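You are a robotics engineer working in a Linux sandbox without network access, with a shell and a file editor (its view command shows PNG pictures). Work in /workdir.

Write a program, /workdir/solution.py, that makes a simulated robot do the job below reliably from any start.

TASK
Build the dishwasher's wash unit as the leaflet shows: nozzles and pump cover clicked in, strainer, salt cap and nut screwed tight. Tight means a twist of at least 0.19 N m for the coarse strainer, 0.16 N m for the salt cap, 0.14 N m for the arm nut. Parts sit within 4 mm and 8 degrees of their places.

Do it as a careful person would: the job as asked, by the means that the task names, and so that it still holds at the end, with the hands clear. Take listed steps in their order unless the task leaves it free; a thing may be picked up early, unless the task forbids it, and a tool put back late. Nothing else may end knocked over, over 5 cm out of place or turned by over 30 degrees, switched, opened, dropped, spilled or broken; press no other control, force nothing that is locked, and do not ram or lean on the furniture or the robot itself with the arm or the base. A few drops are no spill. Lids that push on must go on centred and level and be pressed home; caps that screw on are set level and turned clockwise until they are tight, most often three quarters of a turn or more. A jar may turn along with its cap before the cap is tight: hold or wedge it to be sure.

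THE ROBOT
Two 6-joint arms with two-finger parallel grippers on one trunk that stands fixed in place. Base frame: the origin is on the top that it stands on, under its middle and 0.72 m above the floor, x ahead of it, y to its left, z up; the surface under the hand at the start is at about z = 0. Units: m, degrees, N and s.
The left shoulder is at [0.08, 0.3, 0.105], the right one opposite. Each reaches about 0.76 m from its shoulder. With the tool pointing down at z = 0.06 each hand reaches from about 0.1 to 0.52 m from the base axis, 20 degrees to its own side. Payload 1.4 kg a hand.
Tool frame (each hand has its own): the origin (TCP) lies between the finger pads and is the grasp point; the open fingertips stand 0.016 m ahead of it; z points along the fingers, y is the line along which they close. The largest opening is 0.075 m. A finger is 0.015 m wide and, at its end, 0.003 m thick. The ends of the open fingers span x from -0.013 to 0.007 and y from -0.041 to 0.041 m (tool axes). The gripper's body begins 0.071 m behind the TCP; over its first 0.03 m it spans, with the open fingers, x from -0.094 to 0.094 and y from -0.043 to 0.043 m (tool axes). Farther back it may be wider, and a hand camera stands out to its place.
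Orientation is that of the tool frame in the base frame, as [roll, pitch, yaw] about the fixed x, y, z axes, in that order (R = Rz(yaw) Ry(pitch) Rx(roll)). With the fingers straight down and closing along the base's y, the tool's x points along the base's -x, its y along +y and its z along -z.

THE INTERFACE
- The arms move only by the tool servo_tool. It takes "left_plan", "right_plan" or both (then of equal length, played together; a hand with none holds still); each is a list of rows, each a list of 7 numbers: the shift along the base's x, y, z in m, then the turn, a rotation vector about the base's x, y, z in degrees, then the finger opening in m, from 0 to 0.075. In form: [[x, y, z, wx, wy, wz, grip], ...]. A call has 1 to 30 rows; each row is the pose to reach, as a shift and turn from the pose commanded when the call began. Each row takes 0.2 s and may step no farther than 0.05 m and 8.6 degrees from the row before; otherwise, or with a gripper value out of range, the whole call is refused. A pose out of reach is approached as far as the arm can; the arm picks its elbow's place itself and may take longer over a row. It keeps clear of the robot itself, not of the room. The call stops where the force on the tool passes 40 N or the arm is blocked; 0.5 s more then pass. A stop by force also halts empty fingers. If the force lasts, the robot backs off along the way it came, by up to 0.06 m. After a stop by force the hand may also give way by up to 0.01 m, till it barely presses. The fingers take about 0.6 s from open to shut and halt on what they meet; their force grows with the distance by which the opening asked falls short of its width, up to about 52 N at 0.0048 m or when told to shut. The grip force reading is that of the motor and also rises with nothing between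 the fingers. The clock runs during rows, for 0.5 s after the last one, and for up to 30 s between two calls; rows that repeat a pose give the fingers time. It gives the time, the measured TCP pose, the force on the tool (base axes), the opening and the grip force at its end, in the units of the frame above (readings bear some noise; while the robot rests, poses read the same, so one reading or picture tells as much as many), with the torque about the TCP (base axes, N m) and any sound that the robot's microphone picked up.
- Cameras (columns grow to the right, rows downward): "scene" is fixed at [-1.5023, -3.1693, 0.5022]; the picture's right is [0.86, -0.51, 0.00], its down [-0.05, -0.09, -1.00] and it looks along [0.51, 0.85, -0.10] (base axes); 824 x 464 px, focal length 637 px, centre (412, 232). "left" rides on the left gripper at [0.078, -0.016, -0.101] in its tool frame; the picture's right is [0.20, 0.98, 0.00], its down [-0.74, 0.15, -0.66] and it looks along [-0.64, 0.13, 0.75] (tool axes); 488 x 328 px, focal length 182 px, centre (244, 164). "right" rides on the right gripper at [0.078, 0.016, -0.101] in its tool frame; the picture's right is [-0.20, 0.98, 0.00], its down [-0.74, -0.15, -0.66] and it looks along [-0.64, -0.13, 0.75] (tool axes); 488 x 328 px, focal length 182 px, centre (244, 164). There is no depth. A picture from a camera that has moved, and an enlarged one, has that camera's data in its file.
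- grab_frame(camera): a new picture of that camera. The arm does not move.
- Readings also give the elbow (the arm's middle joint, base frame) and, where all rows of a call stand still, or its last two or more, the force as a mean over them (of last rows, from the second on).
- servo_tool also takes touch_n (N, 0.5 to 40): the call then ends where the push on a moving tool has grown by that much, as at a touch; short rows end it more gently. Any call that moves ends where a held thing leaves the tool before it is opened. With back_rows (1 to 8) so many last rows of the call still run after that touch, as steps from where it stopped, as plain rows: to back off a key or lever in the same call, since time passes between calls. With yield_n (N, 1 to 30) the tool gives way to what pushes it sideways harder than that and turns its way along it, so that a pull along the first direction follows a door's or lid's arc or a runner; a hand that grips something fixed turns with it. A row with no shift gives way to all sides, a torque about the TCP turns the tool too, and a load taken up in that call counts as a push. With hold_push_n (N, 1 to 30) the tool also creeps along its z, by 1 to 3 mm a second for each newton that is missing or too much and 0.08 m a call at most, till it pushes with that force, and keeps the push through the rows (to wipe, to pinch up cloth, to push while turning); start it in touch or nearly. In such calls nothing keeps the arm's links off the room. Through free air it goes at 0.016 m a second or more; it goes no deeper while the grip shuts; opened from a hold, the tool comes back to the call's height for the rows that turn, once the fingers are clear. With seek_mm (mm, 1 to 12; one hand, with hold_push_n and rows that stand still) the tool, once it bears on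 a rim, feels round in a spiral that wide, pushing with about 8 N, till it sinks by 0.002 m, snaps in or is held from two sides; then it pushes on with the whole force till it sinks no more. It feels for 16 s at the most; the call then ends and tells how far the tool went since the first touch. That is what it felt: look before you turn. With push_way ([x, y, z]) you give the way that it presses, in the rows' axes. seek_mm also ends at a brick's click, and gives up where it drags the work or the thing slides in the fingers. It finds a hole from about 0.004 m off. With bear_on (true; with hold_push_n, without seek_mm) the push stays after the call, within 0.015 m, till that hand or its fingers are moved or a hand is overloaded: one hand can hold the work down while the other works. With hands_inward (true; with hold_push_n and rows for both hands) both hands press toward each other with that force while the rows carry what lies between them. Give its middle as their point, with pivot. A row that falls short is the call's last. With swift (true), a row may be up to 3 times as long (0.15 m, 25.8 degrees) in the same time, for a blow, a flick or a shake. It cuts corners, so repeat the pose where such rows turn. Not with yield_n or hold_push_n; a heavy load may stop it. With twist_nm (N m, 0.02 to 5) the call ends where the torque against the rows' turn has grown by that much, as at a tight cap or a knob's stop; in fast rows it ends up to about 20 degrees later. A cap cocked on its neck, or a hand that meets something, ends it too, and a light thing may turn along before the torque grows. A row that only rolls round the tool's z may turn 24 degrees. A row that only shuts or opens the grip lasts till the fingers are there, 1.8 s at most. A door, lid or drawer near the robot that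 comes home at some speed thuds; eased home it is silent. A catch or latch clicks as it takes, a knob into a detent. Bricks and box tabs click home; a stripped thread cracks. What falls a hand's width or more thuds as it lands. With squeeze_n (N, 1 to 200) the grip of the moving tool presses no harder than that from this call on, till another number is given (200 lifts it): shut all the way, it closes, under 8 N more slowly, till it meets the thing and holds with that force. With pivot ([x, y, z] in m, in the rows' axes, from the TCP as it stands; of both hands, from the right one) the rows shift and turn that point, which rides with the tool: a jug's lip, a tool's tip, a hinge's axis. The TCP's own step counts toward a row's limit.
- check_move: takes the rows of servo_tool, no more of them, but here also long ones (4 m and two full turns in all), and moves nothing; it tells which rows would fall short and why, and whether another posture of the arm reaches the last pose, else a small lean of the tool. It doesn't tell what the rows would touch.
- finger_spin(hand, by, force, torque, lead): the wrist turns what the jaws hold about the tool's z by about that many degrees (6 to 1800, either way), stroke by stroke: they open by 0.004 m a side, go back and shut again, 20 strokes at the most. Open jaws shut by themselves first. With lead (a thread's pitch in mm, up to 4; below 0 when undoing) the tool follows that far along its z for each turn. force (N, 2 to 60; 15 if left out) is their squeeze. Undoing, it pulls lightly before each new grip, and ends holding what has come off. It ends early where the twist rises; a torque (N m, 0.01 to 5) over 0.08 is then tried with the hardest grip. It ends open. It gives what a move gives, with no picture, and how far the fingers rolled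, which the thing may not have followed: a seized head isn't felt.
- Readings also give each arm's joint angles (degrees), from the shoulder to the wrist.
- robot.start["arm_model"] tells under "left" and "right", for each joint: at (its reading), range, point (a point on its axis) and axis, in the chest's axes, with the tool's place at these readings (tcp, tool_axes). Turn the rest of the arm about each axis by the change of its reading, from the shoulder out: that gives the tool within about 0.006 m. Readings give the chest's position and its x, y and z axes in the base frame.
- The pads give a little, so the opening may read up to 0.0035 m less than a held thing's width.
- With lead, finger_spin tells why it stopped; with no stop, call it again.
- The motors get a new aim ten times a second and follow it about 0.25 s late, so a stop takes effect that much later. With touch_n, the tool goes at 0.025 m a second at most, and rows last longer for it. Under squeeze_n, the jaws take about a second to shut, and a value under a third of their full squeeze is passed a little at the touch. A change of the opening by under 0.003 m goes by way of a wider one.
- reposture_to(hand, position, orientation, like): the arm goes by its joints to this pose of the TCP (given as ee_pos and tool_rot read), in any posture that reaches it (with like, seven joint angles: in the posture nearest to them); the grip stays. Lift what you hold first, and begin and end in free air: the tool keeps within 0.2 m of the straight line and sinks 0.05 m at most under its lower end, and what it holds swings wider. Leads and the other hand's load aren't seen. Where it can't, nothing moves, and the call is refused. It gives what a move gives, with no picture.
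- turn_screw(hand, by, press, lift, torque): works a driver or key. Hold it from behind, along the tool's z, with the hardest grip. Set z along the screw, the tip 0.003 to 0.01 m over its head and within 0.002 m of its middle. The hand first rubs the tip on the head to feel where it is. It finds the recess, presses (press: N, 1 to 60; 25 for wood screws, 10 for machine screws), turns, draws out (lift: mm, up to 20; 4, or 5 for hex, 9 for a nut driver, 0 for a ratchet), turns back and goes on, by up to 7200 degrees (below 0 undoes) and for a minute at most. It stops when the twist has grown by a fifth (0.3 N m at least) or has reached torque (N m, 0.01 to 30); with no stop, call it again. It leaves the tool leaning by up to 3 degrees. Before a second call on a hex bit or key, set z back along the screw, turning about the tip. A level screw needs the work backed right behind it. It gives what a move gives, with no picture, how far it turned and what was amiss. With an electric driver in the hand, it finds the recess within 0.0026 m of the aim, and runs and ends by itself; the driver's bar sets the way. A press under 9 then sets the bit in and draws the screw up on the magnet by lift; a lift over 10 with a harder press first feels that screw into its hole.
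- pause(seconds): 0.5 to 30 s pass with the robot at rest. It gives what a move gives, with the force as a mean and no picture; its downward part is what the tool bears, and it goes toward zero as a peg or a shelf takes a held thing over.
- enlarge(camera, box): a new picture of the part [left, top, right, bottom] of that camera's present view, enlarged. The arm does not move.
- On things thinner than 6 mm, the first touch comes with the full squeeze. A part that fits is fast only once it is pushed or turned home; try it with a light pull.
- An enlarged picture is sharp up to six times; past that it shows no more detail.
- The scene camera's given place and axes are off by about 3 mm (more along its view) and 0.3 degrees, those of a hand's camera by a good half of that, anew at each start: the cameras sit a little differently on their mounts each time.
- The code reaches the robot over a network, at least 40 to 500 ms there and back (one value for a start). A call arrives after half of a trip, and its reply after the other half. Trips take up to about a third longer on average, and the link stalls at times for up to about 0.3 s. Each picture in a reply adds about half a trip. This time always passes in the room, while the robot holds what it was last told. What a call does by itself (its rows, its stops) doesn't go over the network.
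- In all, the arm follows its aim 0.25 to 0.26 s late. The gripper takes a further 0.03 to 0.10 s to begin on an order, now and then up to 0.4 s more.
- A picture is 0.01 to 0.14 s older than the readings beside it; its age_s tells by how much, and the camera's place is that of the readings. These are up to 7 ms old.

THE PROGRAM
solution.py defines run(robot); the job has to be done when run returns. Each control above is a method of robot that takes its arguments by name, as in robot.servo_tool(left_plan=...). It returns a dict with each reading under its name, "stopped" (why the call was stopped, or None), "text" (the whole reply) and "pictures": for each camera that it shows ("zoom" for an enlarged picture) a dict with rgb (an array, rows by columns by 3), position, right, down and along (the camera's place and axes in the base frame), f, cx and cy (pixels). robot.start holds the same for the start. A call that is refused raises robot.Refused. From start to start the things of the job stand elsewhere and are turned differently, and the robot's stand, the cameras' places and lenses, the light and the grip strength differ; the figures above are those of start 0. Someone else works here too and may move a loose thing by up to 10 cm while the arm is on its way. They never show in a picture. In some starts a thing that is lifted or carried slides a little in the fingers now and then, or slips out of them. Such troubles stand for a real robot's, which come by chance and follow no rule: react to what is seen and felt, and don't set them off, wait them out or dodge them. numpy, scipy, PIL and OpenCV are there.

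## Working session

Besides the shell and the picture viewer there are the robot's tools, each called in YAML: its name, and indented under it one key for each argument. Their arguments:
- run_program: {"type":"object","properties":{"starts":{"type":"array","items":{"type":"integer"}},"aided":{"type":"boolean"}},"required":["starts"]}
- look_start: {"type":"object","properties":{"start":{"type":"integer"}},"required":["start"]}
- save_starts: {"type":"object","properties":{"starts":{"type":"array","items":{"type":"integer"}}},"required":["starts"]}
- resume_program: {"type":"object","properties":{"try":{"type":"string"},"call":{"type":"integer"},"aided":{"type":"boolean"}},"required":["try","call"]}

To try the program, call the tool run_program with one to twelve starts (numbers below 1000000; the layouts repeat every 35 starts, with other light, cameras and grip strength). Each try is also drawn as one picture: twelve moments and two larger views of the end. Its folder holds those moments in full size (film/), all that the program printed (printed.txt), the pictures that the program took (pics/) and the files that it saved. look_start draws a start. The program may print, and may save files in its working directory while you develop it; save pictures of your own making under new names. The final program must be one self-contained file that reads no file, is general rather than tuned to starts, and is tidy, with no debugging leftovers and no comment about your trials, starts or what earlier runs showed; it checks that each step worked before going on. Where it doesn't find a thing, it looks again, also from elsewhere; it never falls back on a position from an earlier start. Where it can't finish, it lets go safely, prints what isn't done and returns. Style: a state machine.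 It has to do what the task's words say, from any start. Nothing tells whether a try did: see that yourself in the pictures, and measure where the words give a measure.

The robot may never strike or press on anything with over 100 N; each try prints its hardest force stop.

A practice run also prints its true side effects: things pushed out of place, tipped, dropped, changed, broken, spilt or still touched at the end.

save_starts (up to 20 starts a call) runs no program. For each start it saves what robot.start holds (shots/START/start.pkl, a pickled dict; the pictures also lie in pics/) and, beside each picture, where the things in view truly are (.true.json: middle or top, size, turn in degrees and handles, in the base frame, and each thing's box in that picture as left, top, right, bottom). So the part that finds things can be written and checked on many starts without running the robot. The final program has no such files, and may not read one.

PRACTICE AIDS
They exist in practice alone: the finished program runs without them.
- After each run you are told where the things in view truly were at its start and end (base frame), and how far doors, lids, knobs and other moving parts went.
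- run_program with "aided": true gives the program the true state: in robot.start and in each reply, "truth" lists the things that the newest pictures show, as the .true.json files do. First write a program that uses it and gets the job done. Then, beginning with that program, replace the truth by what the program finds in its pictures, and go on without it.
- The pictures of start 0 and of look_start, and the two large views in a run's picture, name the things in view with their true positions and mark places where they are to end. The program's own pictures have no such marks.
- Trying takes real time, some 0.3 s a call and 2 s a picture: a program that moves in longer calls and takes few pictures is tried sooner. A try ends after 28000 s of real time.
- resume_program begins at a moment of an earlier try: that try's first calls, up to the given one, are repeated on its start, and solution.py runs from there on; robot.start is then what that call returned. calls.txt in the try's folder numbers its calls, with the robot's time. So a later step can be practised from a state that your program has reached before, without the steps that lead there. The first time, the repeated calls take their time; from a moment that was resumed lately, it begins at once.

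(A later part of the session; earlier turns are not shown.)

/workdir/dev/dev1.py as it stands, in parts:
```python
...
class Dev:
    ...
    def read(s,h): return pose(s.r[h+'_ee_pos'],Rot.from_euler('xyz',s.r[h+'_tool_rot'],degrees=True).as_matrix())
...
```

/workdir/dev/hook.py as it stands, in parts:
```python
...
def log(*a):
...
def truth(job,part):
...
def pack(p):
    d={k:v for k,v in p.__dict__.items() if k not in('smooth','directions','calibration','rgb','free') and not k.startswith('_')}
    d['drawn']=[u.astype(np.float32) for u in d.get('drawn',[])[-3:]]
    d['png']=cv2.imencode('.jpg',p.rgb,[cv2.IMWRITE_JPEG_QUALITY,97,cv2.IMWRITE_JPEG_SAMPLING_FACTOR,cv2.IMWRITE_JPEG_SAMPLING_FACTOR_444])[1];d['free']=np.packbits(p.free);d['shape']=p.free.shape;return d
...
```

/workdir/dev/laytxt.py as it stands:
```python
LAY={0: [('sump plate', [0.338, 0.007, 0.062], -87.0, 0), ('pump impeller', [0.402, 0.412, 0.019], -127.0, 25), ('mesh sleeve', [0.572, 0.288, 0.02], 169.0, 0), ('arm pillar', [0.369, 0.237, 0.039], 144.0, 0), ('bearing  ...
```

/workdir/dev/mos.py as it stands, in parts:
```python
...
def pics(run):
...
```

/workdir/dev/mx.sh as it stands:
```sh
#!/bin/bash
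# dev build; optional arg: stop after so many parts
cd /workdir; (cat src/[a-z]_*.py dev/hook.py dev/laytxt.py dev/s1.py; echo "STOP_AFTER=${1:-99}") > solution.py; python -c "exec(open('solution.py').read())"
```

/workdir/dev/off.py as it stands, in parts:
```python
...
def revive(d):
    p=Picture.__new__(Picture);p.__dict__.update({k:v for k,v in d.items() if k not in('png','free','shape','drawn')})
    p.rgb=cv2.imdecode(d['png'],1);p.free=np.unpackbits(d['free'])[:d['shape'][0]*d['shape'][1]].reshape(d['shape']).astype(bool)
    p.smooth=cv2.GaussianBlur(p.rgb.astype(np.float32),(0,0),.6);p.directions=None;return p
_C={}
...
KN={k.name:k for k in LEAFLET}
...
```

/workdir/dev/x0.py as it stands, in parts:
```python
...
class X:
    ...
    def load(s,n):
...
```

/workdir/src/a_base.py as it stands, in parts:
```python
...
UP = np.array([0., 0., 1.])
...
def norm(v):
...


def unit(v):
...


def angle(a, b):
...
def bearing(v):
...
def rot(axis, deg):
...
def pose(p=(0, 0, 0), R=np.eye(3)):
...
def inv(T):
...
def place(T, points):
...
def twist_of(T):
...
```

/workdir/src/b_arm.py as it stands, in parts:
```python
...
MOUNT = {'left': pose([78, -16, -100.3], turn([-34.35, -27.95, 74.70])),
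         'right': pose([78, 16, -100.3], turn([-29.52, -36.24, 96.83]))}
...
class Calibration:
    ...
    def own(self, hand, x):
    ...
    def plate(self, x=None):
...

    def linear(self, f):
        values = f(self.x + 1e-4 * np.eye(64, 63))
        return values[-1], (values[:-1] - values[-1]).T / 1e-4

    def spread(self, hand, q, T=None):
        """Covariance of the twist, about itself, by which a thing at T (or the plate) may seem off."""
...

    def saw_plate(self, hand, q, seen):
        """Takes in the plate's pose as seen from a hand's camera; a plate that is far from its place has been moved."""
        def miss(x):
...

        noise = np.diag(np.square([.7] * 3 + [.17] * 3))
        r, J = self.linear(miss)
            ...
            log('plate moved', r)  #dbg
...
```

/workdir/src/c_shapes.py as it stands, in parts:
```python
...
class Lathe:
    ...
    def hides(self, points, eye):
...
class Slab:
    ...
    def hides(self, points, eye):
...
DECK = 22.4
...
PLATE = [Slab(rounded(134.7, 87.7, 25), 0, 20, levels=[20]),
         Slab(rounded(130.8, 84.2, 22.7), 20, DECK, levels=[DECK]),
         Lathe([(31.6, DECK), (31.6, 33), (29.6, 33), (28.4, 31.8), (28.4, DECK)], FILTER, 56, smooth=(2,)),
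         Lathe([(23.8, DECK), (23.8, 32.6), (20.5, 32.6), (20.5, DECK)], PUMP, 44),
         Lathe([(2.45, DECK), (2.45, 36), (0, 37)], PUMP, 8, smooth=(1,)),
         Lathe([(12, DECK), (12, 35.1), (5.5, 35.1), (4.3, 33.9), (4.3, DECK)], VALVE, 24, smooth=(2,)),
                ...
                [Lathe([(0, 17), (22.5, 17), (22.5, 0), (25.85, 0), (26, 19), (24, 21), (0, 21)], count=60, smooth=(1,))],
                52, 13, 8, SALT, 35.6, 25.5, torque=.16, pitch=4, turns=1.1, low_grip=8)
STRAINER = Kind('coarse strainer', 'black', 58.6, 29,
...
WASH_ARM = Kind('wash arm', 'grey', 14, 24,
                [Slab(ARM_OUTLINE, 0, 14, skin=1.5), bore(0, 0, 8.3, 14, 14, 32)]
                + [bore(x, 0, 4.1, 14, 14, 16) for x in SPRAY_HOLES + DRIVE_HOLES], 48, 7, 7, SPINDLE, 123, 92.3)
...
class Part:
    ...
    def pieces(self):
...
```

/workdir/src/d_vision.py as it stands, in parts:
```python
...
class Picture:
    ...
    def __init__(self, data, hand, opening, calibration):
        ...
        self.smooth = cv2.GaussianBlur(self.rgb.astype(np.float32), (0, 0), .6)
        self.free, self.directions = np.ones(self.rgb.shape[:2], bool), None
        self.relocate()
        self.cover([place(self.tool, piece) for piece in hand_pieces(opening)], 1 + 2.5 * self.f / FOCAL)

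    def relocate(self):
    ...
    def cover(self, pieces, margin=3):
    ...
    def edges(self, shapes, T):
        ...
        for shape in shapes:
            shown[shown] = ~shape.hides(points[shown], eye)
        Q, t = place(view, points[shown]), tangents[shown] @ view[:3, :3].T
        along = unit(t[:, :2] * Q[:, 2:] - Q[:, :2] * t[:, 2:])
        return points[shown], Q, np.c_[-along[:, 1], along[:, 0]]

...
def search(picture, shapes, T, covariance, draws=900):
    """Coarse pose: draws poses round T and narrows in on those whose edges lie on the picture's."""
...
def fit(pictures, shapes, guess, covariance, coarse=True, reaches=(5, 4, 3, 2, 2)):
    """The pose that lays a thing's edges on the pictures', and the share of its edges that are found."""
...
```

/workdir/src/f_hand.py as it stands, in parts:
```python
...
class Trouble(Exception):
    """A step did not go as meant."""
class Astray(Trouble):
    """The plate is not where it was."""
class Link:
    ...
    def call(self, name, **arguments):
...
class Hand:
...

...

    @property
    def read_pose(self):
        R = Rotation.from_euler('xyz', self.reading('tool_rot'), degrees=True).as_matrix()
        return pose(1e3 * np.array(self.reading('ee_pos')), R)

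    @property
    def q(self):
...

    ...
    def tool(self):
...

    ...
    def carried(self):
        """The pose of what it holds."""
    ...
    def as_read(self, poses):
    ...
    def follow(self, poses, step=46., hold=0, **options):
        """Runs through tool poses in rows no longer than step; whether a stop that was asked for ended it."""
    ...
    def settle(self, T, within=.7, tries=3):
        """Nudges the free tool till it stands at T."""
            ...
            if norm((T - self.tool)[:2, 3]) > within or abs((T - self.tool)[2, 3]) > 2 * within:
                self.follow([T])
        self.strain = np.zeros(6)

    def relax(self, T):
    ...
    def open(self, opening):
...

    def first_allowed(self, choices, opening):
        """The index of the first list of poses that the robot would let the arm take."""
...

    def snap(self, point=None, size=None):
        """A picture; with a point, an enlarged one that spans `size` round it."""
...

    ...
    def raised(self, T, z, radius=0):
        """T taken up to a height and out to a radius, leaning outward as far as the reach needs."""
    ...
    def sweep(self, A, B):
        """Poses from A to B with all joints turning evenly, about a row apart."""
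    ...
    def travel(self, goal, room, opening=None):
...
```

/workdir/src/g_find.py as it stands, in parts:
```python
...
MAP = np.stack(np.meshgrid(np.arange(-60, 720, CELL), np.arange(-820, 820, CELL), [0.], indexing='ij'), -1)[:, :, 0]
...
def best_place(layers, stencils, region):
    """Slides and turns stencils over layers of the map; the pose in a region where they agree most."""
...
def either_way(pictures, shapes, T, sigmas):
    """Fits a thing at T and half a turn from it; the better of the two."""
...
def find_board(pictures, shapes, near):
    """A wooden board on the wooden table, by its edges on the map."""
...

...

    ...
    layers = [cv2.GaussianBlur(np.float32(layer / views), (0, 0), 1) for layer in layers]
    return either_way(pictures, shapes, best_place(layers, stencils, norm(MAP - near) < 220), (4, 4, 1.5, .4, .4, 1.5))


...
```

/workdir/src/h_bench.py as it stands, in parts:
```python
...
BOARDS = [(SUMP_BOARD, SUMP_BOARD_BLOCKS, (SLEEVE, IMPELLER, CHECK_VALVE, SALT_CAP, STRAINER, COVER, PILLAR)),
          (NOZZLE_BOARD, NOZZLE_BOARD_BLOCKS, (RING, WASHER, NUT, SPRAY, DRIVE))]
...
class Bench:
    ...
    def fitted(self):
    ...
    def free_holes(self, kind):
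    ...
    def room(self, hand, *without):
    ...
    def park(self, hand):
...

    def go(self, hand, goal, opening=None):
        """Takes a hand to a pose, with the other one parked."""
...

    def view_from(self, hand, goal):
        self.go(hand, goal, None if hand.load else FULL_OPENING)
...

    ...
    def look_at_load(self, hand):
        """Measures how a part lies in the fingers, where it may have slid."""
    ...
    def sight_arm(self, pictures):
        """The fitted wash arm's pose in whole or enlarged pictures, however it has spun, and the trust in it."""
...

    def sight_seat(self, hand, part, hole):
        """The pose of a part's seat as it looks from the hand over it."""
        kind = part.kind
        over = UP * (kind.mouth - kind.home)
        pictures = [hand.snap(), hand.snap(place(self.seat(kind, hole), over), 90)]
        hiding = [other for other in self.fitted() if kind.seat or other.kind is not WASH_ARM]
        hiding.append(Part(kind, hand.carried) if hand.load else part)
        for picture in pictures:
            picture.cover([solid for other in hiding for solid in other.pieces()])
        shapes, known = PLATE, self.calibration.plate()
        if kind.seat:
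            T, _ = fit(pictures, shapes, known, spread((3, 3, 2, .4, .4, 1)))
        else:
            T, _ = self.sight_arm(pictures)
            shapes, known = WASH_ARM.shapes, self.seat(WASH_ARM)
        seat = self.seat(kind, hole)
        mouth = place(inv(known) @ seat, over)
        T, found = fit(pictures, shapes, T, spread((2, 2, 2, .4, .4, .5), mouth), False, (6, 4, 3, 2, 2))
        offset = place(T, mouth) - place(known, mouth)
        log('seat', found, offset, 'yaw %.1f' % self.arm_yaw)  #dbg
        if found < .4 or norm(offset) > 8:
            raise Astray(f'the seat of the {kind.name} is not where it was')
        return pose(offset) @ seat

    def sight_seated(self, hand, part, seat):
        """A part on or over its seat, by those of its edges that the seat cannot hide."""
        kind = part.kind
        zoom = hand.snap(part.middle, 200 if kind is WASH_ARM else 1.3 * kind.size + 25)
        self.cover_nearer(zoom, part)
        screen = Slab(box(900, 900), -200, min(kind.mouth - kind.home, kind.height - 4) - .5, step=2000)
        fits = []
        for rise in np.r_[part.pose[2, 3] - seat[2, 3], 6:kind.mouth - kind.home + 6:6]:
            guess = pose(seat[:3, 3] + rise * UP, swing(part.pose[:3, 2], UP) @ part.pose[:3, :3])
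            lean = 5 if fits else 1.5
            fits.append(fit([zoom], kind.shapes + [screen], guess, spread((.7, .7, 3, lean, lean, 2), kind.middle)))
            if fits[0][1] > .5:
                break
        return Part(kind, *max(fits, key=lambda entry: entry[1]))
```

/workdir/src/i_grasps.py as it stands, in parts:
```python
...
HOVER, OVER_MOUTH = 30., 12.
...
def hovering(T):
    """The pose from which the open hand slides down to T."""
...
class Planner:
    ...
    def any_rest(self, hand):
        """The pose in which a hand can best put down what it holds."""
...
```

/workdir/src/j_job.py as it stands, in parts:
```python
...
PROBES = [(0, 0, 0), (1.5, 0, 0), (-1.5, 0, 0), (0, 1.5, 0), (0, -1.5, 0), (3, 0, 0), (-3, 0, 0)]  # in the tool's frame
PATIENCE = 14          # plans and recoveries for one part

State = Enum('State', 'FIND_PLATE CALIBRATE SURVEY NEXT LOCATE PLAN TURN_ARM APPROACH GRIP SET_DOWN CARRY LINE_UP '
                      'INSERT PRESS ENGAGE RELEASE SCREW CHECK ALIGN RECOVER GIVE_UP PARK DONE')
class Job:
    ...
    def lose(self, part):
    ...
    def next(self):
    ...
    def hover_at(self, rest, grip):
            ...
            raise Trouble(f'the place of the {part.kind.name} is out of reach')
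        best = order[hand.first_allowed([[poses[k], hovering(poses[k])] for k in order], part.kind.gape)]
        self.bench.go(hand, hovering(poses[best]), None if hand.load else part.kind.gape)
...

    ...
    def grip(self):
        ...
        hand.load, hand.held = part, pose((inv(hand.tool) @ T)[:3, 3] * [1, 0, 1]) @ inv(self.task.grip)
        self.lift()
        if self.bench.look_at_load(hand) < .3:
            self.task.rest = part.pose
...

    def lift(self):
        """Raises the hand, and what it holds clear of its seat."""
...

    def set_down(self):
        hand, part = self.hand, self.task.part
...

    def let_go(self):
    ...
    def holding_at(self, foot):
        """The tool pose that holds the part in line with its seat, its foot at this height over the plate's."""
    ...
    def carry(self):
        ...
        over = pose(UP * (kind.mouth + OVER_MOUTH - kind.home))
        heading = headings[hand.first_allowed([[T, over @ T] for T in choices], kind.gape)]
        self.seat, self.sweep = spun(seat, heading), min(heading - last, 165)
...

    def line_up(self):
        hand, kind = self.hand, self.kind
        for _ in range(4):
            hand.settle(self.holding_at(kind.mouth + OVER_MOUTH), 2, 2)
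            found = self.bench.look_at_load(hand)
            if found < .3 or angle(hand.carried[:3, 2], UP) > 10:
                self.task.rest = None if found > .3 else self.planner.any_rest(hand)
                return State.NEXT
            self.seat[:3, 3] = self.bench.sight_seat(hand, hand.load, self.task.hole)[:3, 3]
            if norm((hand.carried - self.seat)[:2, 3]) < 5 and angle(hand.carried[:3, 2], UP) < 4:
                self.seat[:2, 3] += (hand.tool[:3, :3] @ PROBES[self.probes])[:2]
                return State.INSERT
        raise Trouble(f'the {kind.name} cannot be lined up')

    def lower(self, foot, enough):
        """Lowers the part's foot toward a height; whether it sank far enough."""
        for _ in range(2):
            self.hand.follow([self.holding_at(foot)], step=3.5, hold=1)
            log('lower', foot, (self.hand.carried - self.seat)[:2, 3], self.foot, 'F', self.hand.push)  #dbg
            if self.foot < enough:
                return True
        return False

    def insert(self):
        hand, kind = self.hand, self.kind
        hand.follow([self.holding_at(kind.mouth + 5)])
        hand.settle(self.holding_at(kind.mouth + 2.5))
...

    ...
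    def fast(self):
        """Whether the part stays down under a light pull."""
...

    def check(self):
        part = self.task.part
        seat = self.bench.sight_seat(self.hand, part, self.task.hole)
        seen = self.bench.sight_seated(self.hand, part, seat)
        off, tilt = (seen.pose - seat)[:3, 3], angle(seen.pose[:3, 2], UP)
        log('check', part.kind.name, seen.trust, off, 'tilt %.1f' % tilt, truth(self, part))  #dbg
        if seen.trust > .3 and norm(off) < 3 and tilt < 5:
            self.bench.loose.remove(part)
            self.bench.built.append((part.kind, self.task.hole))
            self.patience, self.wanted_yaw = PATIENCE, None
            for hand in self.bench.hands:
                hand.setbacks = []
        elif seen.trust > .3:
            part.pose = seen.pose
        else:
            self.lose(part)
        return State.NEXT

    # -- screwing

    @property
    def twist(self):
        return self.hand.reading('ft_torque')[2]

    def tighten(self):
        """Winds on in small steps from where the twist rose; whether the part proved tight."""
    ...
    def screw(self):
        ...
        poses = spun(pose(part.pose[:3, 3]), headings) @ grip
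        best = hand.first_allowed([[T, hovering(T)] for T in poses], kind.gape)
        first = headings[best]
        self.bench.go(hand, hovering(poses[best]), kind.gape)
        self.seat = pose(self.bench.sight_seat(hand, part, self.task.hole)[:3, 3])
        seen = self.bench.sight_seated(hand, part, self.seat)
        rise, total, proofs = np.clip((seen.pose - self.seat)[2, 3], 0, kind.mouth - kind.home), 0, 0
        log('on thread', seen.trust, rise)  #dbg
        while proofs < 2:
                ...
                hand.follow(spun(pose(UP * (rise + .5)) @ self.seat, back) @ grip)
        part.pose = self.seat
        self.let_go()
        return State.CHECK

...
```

View /workdir/pics/a.png

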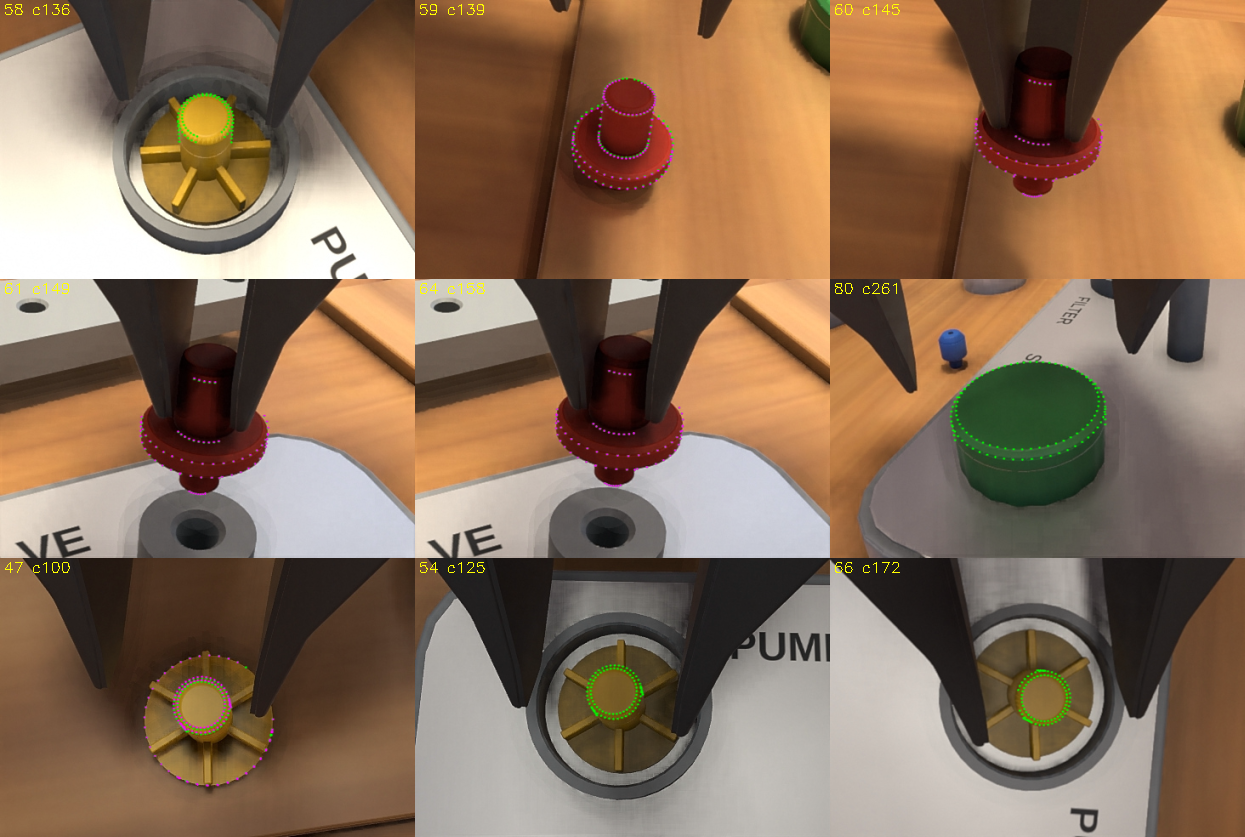

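```bash
cd /workdir && cat > dev/ed.py <<'E'
def sub(f,a,b):
    f='/workdir/src/'+f;s=open(f).read();assert s.count(a)>=1,(f,a);open(f,'w').write(s.replace(a,b,1))
def cut(f,a,b,new):
    "replace from marker a up to (not including) marker b"
    f='/workdir/src/'+f;s=open(f).read();i=s.index(a);j=s.index(b,i+1) if b else len(s);open(f,'w').write(s[:i]+new+s[j:])
E
python - <<'E'
exec(open('/workdir/dev/ed.py').read())
sub('c_shapes.py','SALT, 35.6, 25.5, torque=.16, pitch=4, turns=1.1','SALT, 35.6, DECK, torque=.16, pitch=3, turns=2')
# screens
f='d_vision.py'
sub(f,"        self.free, self.directions = np.ones(self.rgb.shape[:2], bool), None\n","        self.free, self.directions = np.ones(self.rgb.shape[:2], bool), None\n        self.screens = []  # shapes, each with its pose, that may hide edges\n")
sub(f,'''            shown[shown] = ~shape.hides(points[shown], eye)
''','''            shown[shown] = ~shape.hides(points[shown], eye)
        for shape, at in self.screens:
            shown[shown] = ~shape.hides(place(inv(at) @ T, points[shown]), place(inv(at) @ T, eye))
''')
f='b_arm.py'
sub(f,'''    def linear(self, f):''','''    def jolt_plate(self, spread):
        self.P[60:, 60:] += np.diag(np.square(spread))

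    def linear(self, f):''')
sub(f,'def saw_plate(self, hand, q, seen):','def saw_plate(self, hand, q, seen, blur=1.):')
sub(f,'noise = np.diag(np.square([.7] * 3 + [.17] * 3))','noise = np.diag(np.square([.7] * 3 + [.17] * 3)) * blur ** 2')
f='f_hand.py'
cut(f,'    def first_allowed(','    def snap(','''    def allowed(self, poses, opening):
        """Whether the robot would let the arm take these poses, coming from where it is."""
        way = self.sweep(self.tool, poses[0])
        way = np.concatenate([way[::len(way) // 20 + 2], poses])
        text = self.link.call('check_move', **self.rows(self.as_read(way), self.read_pose, opening))['text']
        short = re.search(r'fall short:([^(]*)', text)
        if short: log('not allowed', len(way), text[:200])  #dbg
        return not short or max(map(int, re.findall(r'\\d+', short[1])), default=0) <= len(way) - len(poses)

''')
sub(f,'''                self.follow([T])
        self.strain''','''                self.follow([T])
                log('  settle', (self.tool - T)[:3, 3])  #dbg
        self.strain''')
f='h_bench.py'
cut(f,'    def go(self','    def view_from','''    def make_way(self, hand):
        for other in self.hands:
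            if other is not hand:
                self.park(other)

    def first_allowed(self, hand, choices, opening):
        """The index of the first list of poses that the robot would let a hand take."""
        self.make_way(hand)
        return next((k for k, poses in enumerate(choices) if hand.allowed(poses, opening)), 0)

    def go(self, hand, goal, opening=None):
        """Takes a hand to a pose, with the other one parked."""
        self.make_way(hand)
        moved = twist_of(inv(hand.tool) @ goal)
        if norm(moved[:3]) > 3 or norm(moved[3:]) > 1 or opening not in (None, hand.jaws):
            hand.travel(goal, self.room(hand), opening)

''')
cut(f,'    def sight_seat(self',None,'''    def sight_seat(self, hand, part, hole):
        """The pose of a part's seat as it looks from the hand over it."""
        kind = part.kind
        over = UP * (kind.mouth - kind.home)
        pictures = [hand.snap(), hand.snap(place(self.seat(kind, hole), over), 90)]
        hiding = [other for other in self.fitted() if kind.seat or other.kind is not WASH_ARM]
        hiding.append(Part(kind, hand.carried) if hand.load else part)
        for picture in pictures:
            picture.cover([solid for other in hiding for solid in other.pieces()])
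        if kind.seat:
            covariance = self.calibration.spread(hand.name, pictures[0].q) + spread((2, 2, 1.5, .3, .3, .4))
            T, found = fit(pictures, PLATE, self.calibration.plate(), covariance)
            log('plate', found, twist_of(inv(self.calibration.plate()) @ T))  #dbg
            seen = inv(pictures[0].pose) @ T
            if found > .6:
                self.calibration.saw_plate(hand.name, pictures[0].q, seen, 2)
            for picture in pictures:
                picture.relocate()
            shapes, known, T = PLATE, self.calibration.plate(), pictures[0].pose @ seen
        else:
            T, _ = self.sight_arm(pictures)
            shapes, known = WASH_ARM.shapes, self.seat(WASH_ARM)
        seat = self.seat(kind, hole)
        mouth = place(inv(known) @ seat, over)
        T, found = fit(pictures, shapes, T, spread((2, 2, 2, .4, .4, .5), mouth), False, (6, 4, 3, 2, 2))
        offset = place(T, mouth) - place(known, mouth)
        log('seat', found, offset, 'yaw %.1f' % self.arm_yaw)  #dbg
        if found < .4 or norm(offset) > 12:
            raise Astray(f'the seat of the {kind.name} is not where it was')
        return pose(offset) @ seat

    def sight_seated(self, hand, part, hole, rise=0.):
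        """A part's seat, and the part as it is seen on it: at the rise expected, or else clearly somewhere higher."""
        kind, seat = part.kind, self.sight_seat(hand, part, hole)
        zoom = hand.snap(place(seat, kind.middle + rise * UP), 200 if kind is WASH_ARM else 1.3 * kind.size + 25)
        local = seat @ inv(self.seat(kind, hole))
        zoom.screens = [(shape, local @ self.calibration.plate()) for shape in PLATE[2:]]
        zoom.screens += [(shape, local @ other.pose) for other in self.fitted() for shape in other.kind.shapes[:1]]
        guess = pose(seat[:3, 3], rot(2, bearing(part.pose[:, 0])))
        T, found = fit([zoom], kind.shapes, pose(rise * UP) @ guess, spread((.7, .7, 2, 1.5, 1.5, 2), kind.middle))
        if found < .55:
            covariance = spread((1, 1, 3, 5, 5, 2), kind.middle)
            higher = [fit([zoom], kind.shapes, pose(z * UP) @ guess, covariance)
                      for z in np.arange(5, min(kind.mouth - kind.home + 6, 45), 5)]
            T, found = max([(T, found)] + [(T, found - .12) for T, found in higher], key=lambda entry: entry[1])
        return seat, Part(kind, T, found, zoom.pose[:3, 3])


''')
f='j_job.py'
sub(f,"best = order[hand.first_allowed([[poses[k], hovering(poses[k])] for k in order], part.kind.gape)]","best = order[self.bench.first_allowed(hand, [[hovering(poses[k]), poses[k]] for k in order], part.kind.gape)]")
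sub(f,"headings[hand.first_allowed([[T, over @ T] for T in choices], kind.gape)]","headings[self.bench.first_allowed(hand, [[over @ T, T] for T in choices], kind.gape)]")
sub(f,"hand.first_allowed([[T, hovering(T)] for T in poses], kind.gape)","self.bench.first_allowed(hand, [[hovering(T), T] for T in poses], kind.gape)")
cut(f,'    def line_up(self','    def insert(self','''    def line_up(self):
        hand, kind = self.hand, self.kind
        for _ in range(4):
            hand.settle(self.holding_at(kind.mouth + OVER_MOUTH), 2.5, 1)
            self.seat[:3, 3] = self.bench.sight_seat(hand, hand.load, self.task.hole)[:3, 3]
            found = self.bench.look_at_load(hand)
            if found < .3 or angle(hand.carried[:3, 2], UP) > 10:
                self.task.rest = None if found > .3 else self.planner.any_rest(hand)
                return State.NEXT
            if norm((hand.carried - self.seat)[:2, 3]) < 6 and angle(hand.carried[:3, 2], UP) < 4:
                self.seat[:2, 3] += (hand.tool[:3, :3] @ PROBES[self.probes])[:2]
                log('sight', unit(self.seat[:3, 3] + UP * (kind.mouth - kind.home) - place(hand.tool, MOUNT[hand.name][:3, 3])) * 100)  #dbg
                return State.INSERT
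        raise Trouble(f'the {kind.name} cannot be lined up')

    def lower(self, foot, enough):
        """Lowers the part's foot toward a height, with a wiggle if it sticks; whether it sank far enough."""
        T = self.holding_at(foot)
        for poses in [T], [T, *pose(WIGGLE) @ T, T]:
            self.hand.follow(poses, step=3.5, hold=1)
            log('lower', foot, (self.hand.carried - self.seat)[:2, 3], self.foot, 'F', self.hand.push, 'wiggled' * (len(poses) > 1))  #dbg
            if self.foot < enough:
                return True
        return False

''')
sub(f,"PATIENCE = 14          #","WIGGLE = rot(2, np.arange(0, 720, 45)) @ [3, 0, 0]\nPATIENCE = 14  #")
cut(f,'    def check(self','    # -- screwing','''    def check(self):
        part = self.task.part
        seat, seen = self.bench.sight_seated(self.hand, part, self.task.hole)
        off, tilt = (seen.pose - seat)[:3, 3], angle(seen.pose[:3, 2], UP)
        log('check', part.kind.name, seen.trust, off, 'tilt %.1f' % tilt, truth(self, part))  #dbg
        doubt = np.clip(2 / norm(unit(seen.eye - seen.middle)[:2]), 3, 6)  # a steep view tells little of heights
        if seen.trust > .3 and norm(off[:2]) < 3 and off[2] < doubt and tilt < 6:
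            return self.accept()
        log('TROUBLE', 'check failed', part.kind.name, seen.trust, off, tilt)  #dbg
        if seen.trust > .3:
            part.pose = seen.pose
        elif not part.kind.fastens:
            self.lose(part)
        return State.NEXT

    def accept(self):
        self.bench.loose.remove(self.task.part)
        self.bench.built.append((self.kind, self.task.hole))
        self.bench.calibration.jolt_plate((.4, .4, .2))
        self.patience, self.wanted_yaw = PATIENCE, None
        for hand in self.bench.hands:
            hand.setbacks = []
        return State.NEXT

''')
cut(f,"        self.seat = pose(self.bench.sight_seat(hand, part, self.task.hole)[:3, 3])","        log('on thread'","""        seat, seen = self.bench.sight_seated(hand, part, self.task.hole, part.pose[2, 3] - kind.home)
        self.seat = pose(seat[:3, 3])
        rise, total, proofs = np.clip((seen.pose - seat)[2, 3], 0, kind.mouth - kind.home), 0, 0
""")
sub(f,'''        part.pose = self.seat
        self.let_go()''','''        part.pose = self.seat
        self.bench.calibration.jolt_plate((4, 4, 2.5))
        self.let_go()''')
sub(f,'''        self.lift()
        if self.bench.look_at_load(hand) < .3:''','''        if kind.fastens and self.at_seat():
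            self.seat = pose(part.pose[:3, 3] * [1, 1, 0] + UP * kind.home, part.pose[:3, :3])
            if self.fast():
                return State.PRESS if kind.clicks else State.RELEASE
        self.lift()
        if self.bench.look_at_load(hand) < .3:''')
cut(f,'    def lift(self','    def set_down','''    def at_seat(self):
        """Whether the part in hand stands at one of the seats for it; that one is then its own."""
        holes = self.bench.free_holes(self.kind)
        apart = [norm((self.hand.carried - self.bench.seat(self.kind, hole))[:2, 3]) for hole in holes]
        if min(apart) < 12:
            self.task.hole = holes[np.argmin(apart)]
        return min(apart) < 12

    def lift(self):
        """Raises the hand, and what it holds clear of its seat."""
        hand, height = self.hand, HOVER
        if hand.load and self.at_seat():
            height = max(self.kind.mouth + OVER_MOUTH - hand.carried[2, 3], 5)
        hand.follow([hand.raised(hand.tool, hand.tool[2, 3] + height)], step=10)

''')
sub('c_shapes.py','''    @property
    def gape(self):''','''    @property
    def fastens(self):
        return self.clicks or self.torque > 0

    @property
    def gape(self):''')
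E
sed -i 's/p.directions=None;return p/p.directions=None;p.__dict__.setdefault("screens",[]);return p/' dev/off.py
sed -i "s/'smooth','directions','calibration','rgb','free')/'smooth','directions','calibration','rgb','free','screens')/" dev/hook.py
cat > dev/t.py <<'E'
exec(open('dev/off.py').read())
cv2.setNumThreads(1)
for run,n in (('034_start11',11),('034_start5',5),('033_start1',1),('033_start14',14),('033_start32',32)):
    P=pickle.load(open(f'runs/{run}/pics.pkl','rb'));ps=[revive(d) for d in P if 'aim' in d and d['call']<50]
    tr={t[0]:t for t in LAY[n]}
    for shapes,rows,kinds in BOARDS:
        near=np.median([np.array(t[1])*1e3 for t in LAY[n] if KN.get(t[0]) in kinds],0)
        T,q=find_board(ps,shapes,near);t=tr.get('sump board' if len(shapes)==2 else 'nozzle board')
        o=[fit(ps,shapes[1:],T@pose(R=rot(2,h)),spread((.5,.5,.5,.05,.05,.2)),False,(2,2))[1] for h in(0,180)]
        print(run,len(ps),'%.2f'%q,T[:3,3].round(),bearing(T[:,0]).round(),t and t[2],np.round(o,2))
E
OMP_NUM_THREADS=1 python dev/t.py; python - <<'E'
exec(open('/workdir/dev/laytxt.py').read())
print([(t[2]) for n in LAY for t in LAY[n] if t[0]=='sump board']);print([(t[2]) for n in LAY for t in LAY[n] if t[0]=='nozzle board'])
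E
```

```text
034_start11 21 0.56 [341. 275.  -1.] -88.0 -88.0 [0.48 0.27]
034_start11 21 0.78 [ 331. -337.    0.] -90.0 -90.0 [0.81 0.29]
034_start5 21 0.70 [386. 188.   0.] -90.0 -90.0 [0.56 0.26]
034_start5 21 0.66 [ 394. -435.   -4.] -90.0 -90.0 [0.63 0.36]
[-90.0, -90.0, -90.0, -90.0, -90.0, -90.0, -90.0, -90.0, -90.0, -90.0, -88.0, -92.0, -90.0, -90.0, -90.0, -91.0, -87.0, -90.0, -90.0, -91.0, -90.0, -90.0, -90.0, -89.0, -90.0, -85.0, -90.0, -96.0, -90.0, -79.0, -98.0]
[-91.0, -90.0, -88.0, -90.0, -90.0, -87.0, -89.0, -88.0, -90.0, -90.0, -90.0, -90.0, -92.0, -91.0, -90.0, -90.0, -90.0, -90.0, -89.0, -90.0, -89.0, -90.0, -90.0, -90.0, -90.0, -95.0, -90.0, -94.0, -90.0, -90.0, -90.0]Traceback (most recent call last):
  File "/workdir/dev/t.py", line 8, in <module>
    T,q=find_board(ps,shapes,near);t=tr.get('sump board' if len(shapes)==2 else 'nozzle board')
        ~~~~~~~~~~^^^^^^^^^^^^^^^^
  File "/workdir/src/g_find.py", line 128, in find_board
    layers = [cv2.GaussianBlur(np.float32(layer / views), (0, 0), 1) for layer in layers]
                                                                                  ^^^^^^
TypeError: 'int' object is not iterable
```

```bash
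cd /workdir && python - <<'E'
exec(open('/workdir/dev/ed.py').read())
sub('g_find.py','''    return either_way(pictures, shapes, best_place(layers, stencils, norm(MAP - near) < 220), (4, 4, 1.5, .4, .4, 1.5))
''','''    T = best_place(layers, stencils, norm(MAP - near) < 220)
    T, found = either_way(pictures, shapes, T, (4, 4, 1.5, .4, .4, 1.5))
    fixed, ways = spread((.5, .5, .5, .05, .05, .2)), T @ pose(R=rot(2, np.array([0, 180])))
    return max(ways, key=lambda way: fit(pictures, shapes[1:], way, fixed, False, (2, 2))[1]), found
''')
E
dev/mx.sh; (for i in $(seq 60); do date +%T; top -b -n1 | sed -n '8,12p' | awk '{print $9,$10,$12}' | tr '\n' '|'; echo; sleep 60; done > /tmp/top.txt 2>&1 &)
```

```text
(no output)
```

run_program:
  starts: [11,5,13,30]
  aided: true

```text
start 11: the program ran to its end; ended at 2589 s after 1647 calls; force stops 0; side effects: none; picture: runs/035_start11/film.png
truly, at the start (base frame, m): sump plate middle [0.28, -0.041, 0.062], turned -91.0 degrees; check valve middle [0.311, 0.364, 0.023], turned 161.0 degrees; mesh sleeve middle [0.242, 0.323, 0.028], turned 152.0 degrees; arm pillar middle [0.532, 0.266, 0.031], turned 56.0 degrees; bearing ring middle [0.35, -0.29, 0.02], turned -90.0 degrees; wash arm middle [0.445, -0.03, 0.019], turned -90.0 degrees; thrust washer middle [0.35, -0.38, 0.018], turned -90.0 degrees; pump cover middle [0.125, 0.079, 0.017], turned 41.0 degrees; coarse strainer middle [0.433, 0.364, 0.038], turned -177.0 degrees; salt cap middle [0.381, 0.281, 0.019], turned 147.0 degrees; arm nut middle [0.138, -0.386, 0.011], turned 88.0 degrees; drive nozzle middle [0.467, -0.295, 0.011], turned 9.0 degrees; spray nozzle middle [0.321, -0.481, 0.011], turned -30.0 degrees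; spray nozzle middle [0.516, -0.341, 0.011], turned -54.0 degrees; sump board middle [0.339, 0.276, 0.012], turned -88.0 degrees; nozzle board middle [0.33, -0.335, 0.01], turned -90.0 degrees
truly, at the end (base frame, m): sump plate middle [0.279, -0.041, 0.062], turned -95.0 degrees; arm pillar middle [0.279, -0.04, 0.053], turned -24.0 degrees; wash arm middle [0.279, -0.041, 0.099], turned -82.0 degrees; thrust washer middle [0.279, -0.041, 0.108], turned 78.0 degrees; salt cap middle [0.232, -0.119, 0.033], turned 116.0 degrees; arm nut middle [0.279, -0.041, 0.121], turned 37.0 degrees; spray nozzle middle [0.286, -0.088, 0.109], turned 178.0 degrees; drive nozzle middle [0.303, -0.201, 0.111], turned 31.0 degrees; spray nozzle middle [0.297, -0.163, 0.111], turned 170.0 degrees; spray nozzle middle [0.292, -0.126, 0.11], turned -31.0 degrees; drive nozzle middle [0.263, -0.2, 0.011], turned -89.0 degrees; tall hoop middle [0.25, -0.59, 0.064], turned -90.0 degrees; nozzle board middle [0.33, -0.335, 0.01], turned -90.0 degrees; sump board middle [0.339, 0.276, 0.012], turned -88.0 degrees; low hoop middle [0.25, -0.624, 0.048], turned -90.0 degrees; low hoop middle [0.25, -0.658, 0.048], turned -90.0 degrees
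Not done: drive nozzle (None).
built 18 calls 1647 cpu 266
104|216 BACK OFF 1
666|1174 BACK OFF 1
689|1204 BACK OFF 2
711|1233 BACK OFF 3
734|1264 BACK OFF 4
759|1296 BACK OFF 5
782|1326 BACK OFF 6
804|1356 BACK OFF 7

start 5: the program ran to its end; ended at 1590 s after 1134 calls; force stops 0; side effects: none; picture: runs/035_start5/film.png
truly, at the start (base frame, m): sump plate middle [0.292, -0.129, 0.062], turned 89.0 degrees; pump impeller middle [0.385, 0.258, 0.022], turned -98.0 degrees; mesh sleeve middle [0.492, 0.331, 0.02], turned -111.0 degrees; arm pillar middle [0.083, 0.083, 0.031], turned 91.0 degrees; bearing ring middle [0.4, -0.39, 0.02], turned -90.0 degrees; wash arm middle [0.504, -0.123, 0.019], turned -88.0 degrees; thrust washer middle [0.4, -0.48, 0.018], turned -90.0 degrees; pump cover middle [0.324, 0.391, 0.017], turned 65.0 degrees; coarse strainer middle [0.272, 0.208, 0.038], turned 37.0 degrees; salt cap middle [0.553, 0.16, 0.011], turned -115.0 degrees; arm nut middle [0.198, -0.609, 0.011], turned 19.0 degrees; spray nozzle middle [0.514, -0.458, 0.011], turned 51.0 degrees; spray nozzle middle [0.457, -0.367, 0.019], turned 175.0 degrees; spray nozzle middle [0.365, -0.297, 0.011], turned 137.0 degrees; spray nozzle middle [0.387, -0.567, 0.011], turned -66.0 degrees; drive nozzle middle [0.531, -0.506, 0.011], turned -40.0 degrees
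truly, at the end (base frame, m): sump plate middle [0.289, -0.126, 0.062], turned 85.0 degrees; mesh sleeve middle [0.323, -0.211, 0.042], turned 148.0 degrees; arm pillar middle [0.289, -0.126, 0.053], turned 7.0 degrees; bearing ring middle [0.289, -0.126, 0.088], turned 23.0 degrees; wash arm middle [0.29, -0.126, 0.099], turned -95.0 degrees; pump cover middle [0.235, -0.197, 0.039], turned 35.0 degrees; coarse strainer middle [0.323, -0.211, 0.054], turned 151.0 degrees; salt cap middle [0.336, -0.048, 0.033], turned -90.0 degrees; arm nut middle [0.289, -0.126, 0.121], turned -117.0 degrees; spray nozzle middle [0.285, -0.174, 0.112], turned 170.0 degrees; spray nozzle middle [0.282, -0.212, 0.111], turned -129.0 degrees; drive nozzle middle [0.275, -0.287, 0.109], turned -28.0 degrees; spray nozzle middle [0.294, -0.078, 0.11], turned 102.0 degrees; spray nozzle middle [0.301, -0.003, 0.111], turned 16.0 degrees; drive nozzle middle [0.304, 0.035, 0.109], turned 26.0 degrees; nozzle board middle [0.38, -0.435, 0.01], turned -90.0 degrees
The wash unit is built.
built 19 calls 1134 cpu 175
239|370 TROUBLE GRIP the fingers met something on their way down
681|1055 BACK OFF 1
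703|1077 BACK OFF 2
724|1100 BACK OFF 3
743|1121 BACK OFF 4
764|1144 BACK OFF 5
783|1166 BACK OFF 6
806|1189 BACK OFF 7

start 13: the program ran to its end; ended at 1676 s after 1064 calls; force stops 0; side effects: none; picture: runs/035_start13/film.png
truly, at the start (base frame, m): sump plate middle [0.332, -0.127, 0.062], turned -95.0 degrees; mesh sleeve middle [0.473, 0.284, 0.028], turned -67.0 degrees; arm pillar middle [0.217, 0.138, 0.031], turned -10.0 degrees; bearing ring middle [0.417, -0.399, 0.02], turned -92.0 degrees; wash arm middle [0.486, -0.139, 0.019], turned -93.0 degrees; thrust washer middle [0.415, -0.489, 0.018], turned -92.0 degrees; pump cover middle [0.373, 0.284, 0.025], turned -112.0 degrees; coarse strainer middle [0.374, 0.093, 0.038], turned 64.0 degrees; salt cap middle [0.601, 0.089, 0.011], turned 11.0 degrees; arm nut middle [0.205, -0.499, 0.011], turned -12.0 degrees; spray nozzle middle [0.347, -0.55, 0.011], turned 150.0 degrees; spray nozzle middle [0.477, -0.54, 0.019], turned 132.0 degrees; sump board middle [0.38, 0.185, 0.012], turned -90.0 degrees; nozzle board middle [0.396, -0.443, 0.01], turned -92.0 degrees; arm rest middle [0.486, -0.139, 0.006], turned -93.0 degrees; wash unit leaflet middle [0.673, -0.223, 0.133], turned -87.0 degrees
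truly, at the end (base frame, m): sump plate middle [0.344, -0.127, 0.062], turned -69.0 degrees; mesh sleeve middle [0.277, -0.064, 0.042], turned 105.0 degrees; arm pillar middle [0.344, -0.128, 0.053], turned -55.0 degrees; wash arm middle [0.344, -0.127, 0.099], turned -96.0 degrees; thrust washer middle [0.344, -0.127, 0.108], turned 72.0 degrees; pump cover middle [0.362, -0.04, 0.039], turned -127.0 degrees; coarse strainer middle [0.277, -0.064, 0.054], turned -175.0 degrees; salt cap middle [0.335, -0.218, 0.033], turned 7.0 degrees; arm nut middle [0.344, -0.127, 0.121], turned 140.0 degrees; spray nozzle middle [0.357, -0.004, 0.109], turned 85.0 degrees; spray nozzle middle [0.334, -0.213, 0.109], turned 72.0 degrees; spray nozzle middle [0.338, -0.175, 0.109], turned 147.0 degrees; spray nozzle middle [0.353, -0.042, 0.109], turned 100.0 degrees; spray nozzle middle [0.349, -0.079, 0.109], turned -172.0 degrees; drive nozzle middle [0.317, 0.033, 0.008], turned -122.0 degrees; nozzle board middle [0.396, -0.443, 0.01], turned -91.0 degrees
Not done: drive nozzle (the seat of the coarse strainer is not where it was).
built 18 calls 1064 cpu 349
256|388 BACK OFF 1
258|388 TROUBLE LINE_UP the seat of the coarse strainer is not where it was
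299|463 BACK OFF 2
312|480 BACK OFF 3
328|495 BACK OFF 4
340|508 BACK OFF 5
767|1132 BACK OFF 1
791|1155 BACK OFF 2

start 30: the program ran to its end; ended at 236 s after 188 calls; force stops 0; side effects: none; picture: runs/035_start30/film.png
truly, at the start (base frame, m): sump plate middle [0.293, -0.106, 0.062], turned 76.0 degrees; mesh sleeve middle [0.545, 0.348, 0.02], turned 175.0 degrees; arm pillar middle [0.3, 0.083, 0.039], turned -145.0 degrees; bearing ring middle [0.4, -0.39, 0.02], turned -90.0 degrees; wash arm middle [0.475, -0.143, 0.019], turned -92.0 degrees; thrust washer middle [0.4, -0.48, 0.018], turned -90.0 degrees; pump cover middle [0.375, 0.106, 0.025], turned 71.0 degrees; coarse strainer middle [0.122, 0.11, 0.03], turned 135.0 degrees; salt cap middle [0.353, 0.212, 0.019], turned 161.0 degrees; arm nut middle [0.415, -0.593, 0.011], turned 178.0 degrees; spray nozzle middle [0.528, -0.48, 0.011], turned -137.0 degrees; drive nozzle middle [0.386, -0.289, 0.011], turned -51.0 degrees; spray nozzle middle [0.445, -0.381, 0.019], turned -159.0 degrees; sump board middle [0.38, 0.185, 0.012], turned -90.0 degrees; nozzle board middle [0.38, -0.435, 0.01], turned -90.0 degrees; arm rest middle [0.475, -0.143, 0.006], turned -92.0 degrees
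truly, at the end (base frame, m): sump plate middle [0.293, -0.106, 0.062], turned 76.0 degrees; pump impeller middle [0.295, 0.332, 0.014], turned -42.0 degrees; mesh sleeve middle [0.313, -0.196, 0.042], turned 138.0 degrees; arm pillar middle [0.3, 0.083, 0.039], turned -145.0 degrees; bearing ring middle [0.4, -0.39, 0.02], turned -90.0 degrees; wash arm middle [0.475, -0.143, 0.019], turned -92.0 degrees; thrust washer middle [0.4, -0.48, 0.018], turned -90.0 degrees; coarse strainer middle [0.122, 0.11, 0.03], turned 135.0 degrees; salt cap middle [0.353, 0.212, 0.019], turned 161.0 degrees; arm nut middle [0.415, -0.593, 0.011], turned 178.0 degrees; spray nozzle middle [0.278, -0.591, 0.011], turned 116.0 degrees; spray nozzle middle [0.528, -0.48, 0.011], turned -137.0 degrees; drive nozzle middle [0.386, -0.289, 0.011], turned -51.0 degrees; spray nozzle middle [0.242, -0.573, 0.011], turned -9.0 degrees; spray nozzle middle [0.445, -0.381, 0.019], turned -159.0 degrees; drive nozzle middle [0.272, -0.314, 0.011], turned -146.0 degrees
Not done: pump impeller, check valve, salt cap, coarse strainer, pump cover, arm pillar, bearing ring, wash arm, thrust washer, arm nut, spray nozzle, spray nozzle, spray nozzle, spray nozzle, spray nozzle, spray nozzle, drive nozzle, drive nozzle (a pose is out of reach).
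built 1 calls 188 cpu 58
127|192 TROUBLE INSERT the left hand was stopped: stopped in row 1 (left hand): the arm was blocked (hand on something outside); t
140|199 TROUBLE INSERT the left hand was stopped: stopped in row 1 (left hand): the arm was blocked (hand on something outside); t
153|206 TROUBLE INSERT the left hand was stopped: stopped in row 1 (left hand): the arm was blocked (hand on something outside); t
166|213 TROUBLE INSERT the left hand was stopped: stopped in row 1 (left hand): the arm was blocked (hand on something outside); t
170|214 TROUBLE CARRY a pose is out of reach
174|215 TROUBLE CARRY a pose is out of reach
178|216 TROUBLE CARRY a pose is out of reach
```

```bash
cd /workdir; ls -l --time-style=full-iso runs/035_*/log.txt runs/035_*/solution.py runs/035_*/film.png | awk '{print $7,$9}' | cut -c1-8,19-; sed -n '10,14p' /tmp/top.txt; cat > dev/lg <<'E'
#!/bin/bash
# lg RUN from to [exclude-regex]
awk -F'|' -v a=$2 -v b=$3 '$1+0>=a && $1+0<=b' /workdir/runs/$1*/log.txt | grep -v -E "${4:-inspect|settle|==|^[0-9|]* sight }" | cut -c1-${W:-170}
E
chmod +x dev/lg; W=330 dev/lg 035_start30 100 132
```

```text
00:00:00 runs/035_start11/film.png
02:06:29 runs/035_start11/log.txt
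00:09:27 runs/035_start11/solution.py
00:00:00 runs/035_start13/film.png
01:07:46 runs/035_start13/log.txt
00:09:26 runs/035_start13/solution.py
00:00:00 runs/035_start30/film.png
00:17:05 runs/035_start30/log.txt
00:09:27 runs/035_start30/solution.py
00:00:00 runs/035_start5/film.png
01:13:37 runs/035_start5/log.txt
00:09:26 runs/035_start5/solution.py
40.6 4.5 python3.13|14.8 4.6 python3.13|3.7 0.4 python3.13|3.7 4.5 python3.13|0.0 0.4 process_a+|
00:13:37
4.8 0.4 python3.13|0.0 0.4 process_a+|0.0 0.0 kthreadd|0.0 0.0 pool_work+|0.0 0.0 kworker/R+|
00:14:37
28.2 4.5 python3.13|4.7 0.4 python3.13|0.0 0.4 process_a+|0.0 0.0 kthreadd|0.0 0.0 pool_work+|
102|166 plate 0.86 [-0.6  0.5 -0.1  0.4 -0.  -0. ]
102|166 seat 0.86 [-0.2 -0.5 -0.2] yaw 0.0
103|166 check mesh sleeve 0.79 [-0.1 -0.1  0.5] tilt 0.2 TRUE [ 313. -196.   42.] y138 t0
103|166 plan pump impeller left cost 1.2 lean -15 hole 0 rest None at [181.8 285.3  14.1]
106|174 recheck 0.62 [-0.1  0.6  0.6] tilt 0 TRUE [181. 283.  14.] y112 t0
110|178 close [ 0.6  0.5 -0.1] F 0.40
111|179 shut 11.60 38.90
113|180 held 0.70 0.71 [-0.5 -0.9  1.1 -0.1 -0.1  0. ]
114|180 not allowed 13 left hand would fall short: row 9, 10, 11, 12, 13 (row 9: joint 4 at its end (1 is at the shoulder); short by 0.057 m and 267.0 degrees; another posture of the arm reaches the last pose)
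115|180 not allowed 13 left hand would fall short: row 9, 10, 11, 12, 13 (row 9: joint 4 at its end (1 is at the shoulder); short by 0.067 m and 303.0 degrees; another posture of the arm reaches the last pose)
116|180 not allowed 13 left hand would fall short: row 9, 10, 11, 12, 13 (row 9: joint 6 at its end (1 is at the shoulder); short by 0.029 m and 142.0 degrees; another posture of the arm reaches the last pose)
117|180 not allowed 12 left hand would fall short: row 9, 10, 11, 12 (row 9: joint 4 at its end (1 is at the shoulder); short by 0.075 m and 321.0 degrees; another posture of the arm reaches the last pose)
118|180 carry cost 2.4 heading 315.00 165
118|180 travel left cost 1001.0 top 190
119|187 arrived off [ 3.3  0.2 17.3]
122|188 plate 0.82 [-2.3  1.  -1.   0.1 -0.  -0.4]
122|188 seat 0.81 [-0.8 -0.7 -0.9] yaw 0.0
123|188 held 0.83 0.83 [ 0.8 -0.3  0.2  0.3  0.9  0. ]
127|192  # servo_tool stopped in row 1 (left hand): the arm was blocked (hand on something outside); the commanded pose is now the measured one 
127|192 TROUBLE INSERT the left hand was stopped: stopped in row 1 (left hand): the arm was blocked (hand on something outside); the commanded pose is now the measured one
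129|193 not allowed 12 left hand would fall short: row 9, 10, 11, 12 (row 9: joint 4 at its end (1 is at the shoulder); short by 0.016 m and 317.0 degrees; another posture of the arm reaches the last pose)
130|193 not allowed 12 left hand would fall short: row 9, 10, 11, 12 (row 9: joint 4 at its end (1 is at the shoulder); short by 0.018 m and 327.0 degrees; another posture of the arm reaches the last pose)
131|193 not allowed 12 left hand would fall short: row 9, 10, 11, 12 (row 9: joint 4 at its end (1 is at the shoulder); short by 0.016 m and 307.0 degrees; another posture of the arm reaches the last pose)
132|193 carry cost 2.8 heading 315.00 165
132|193 travel left cost 1000.0 top 83
```

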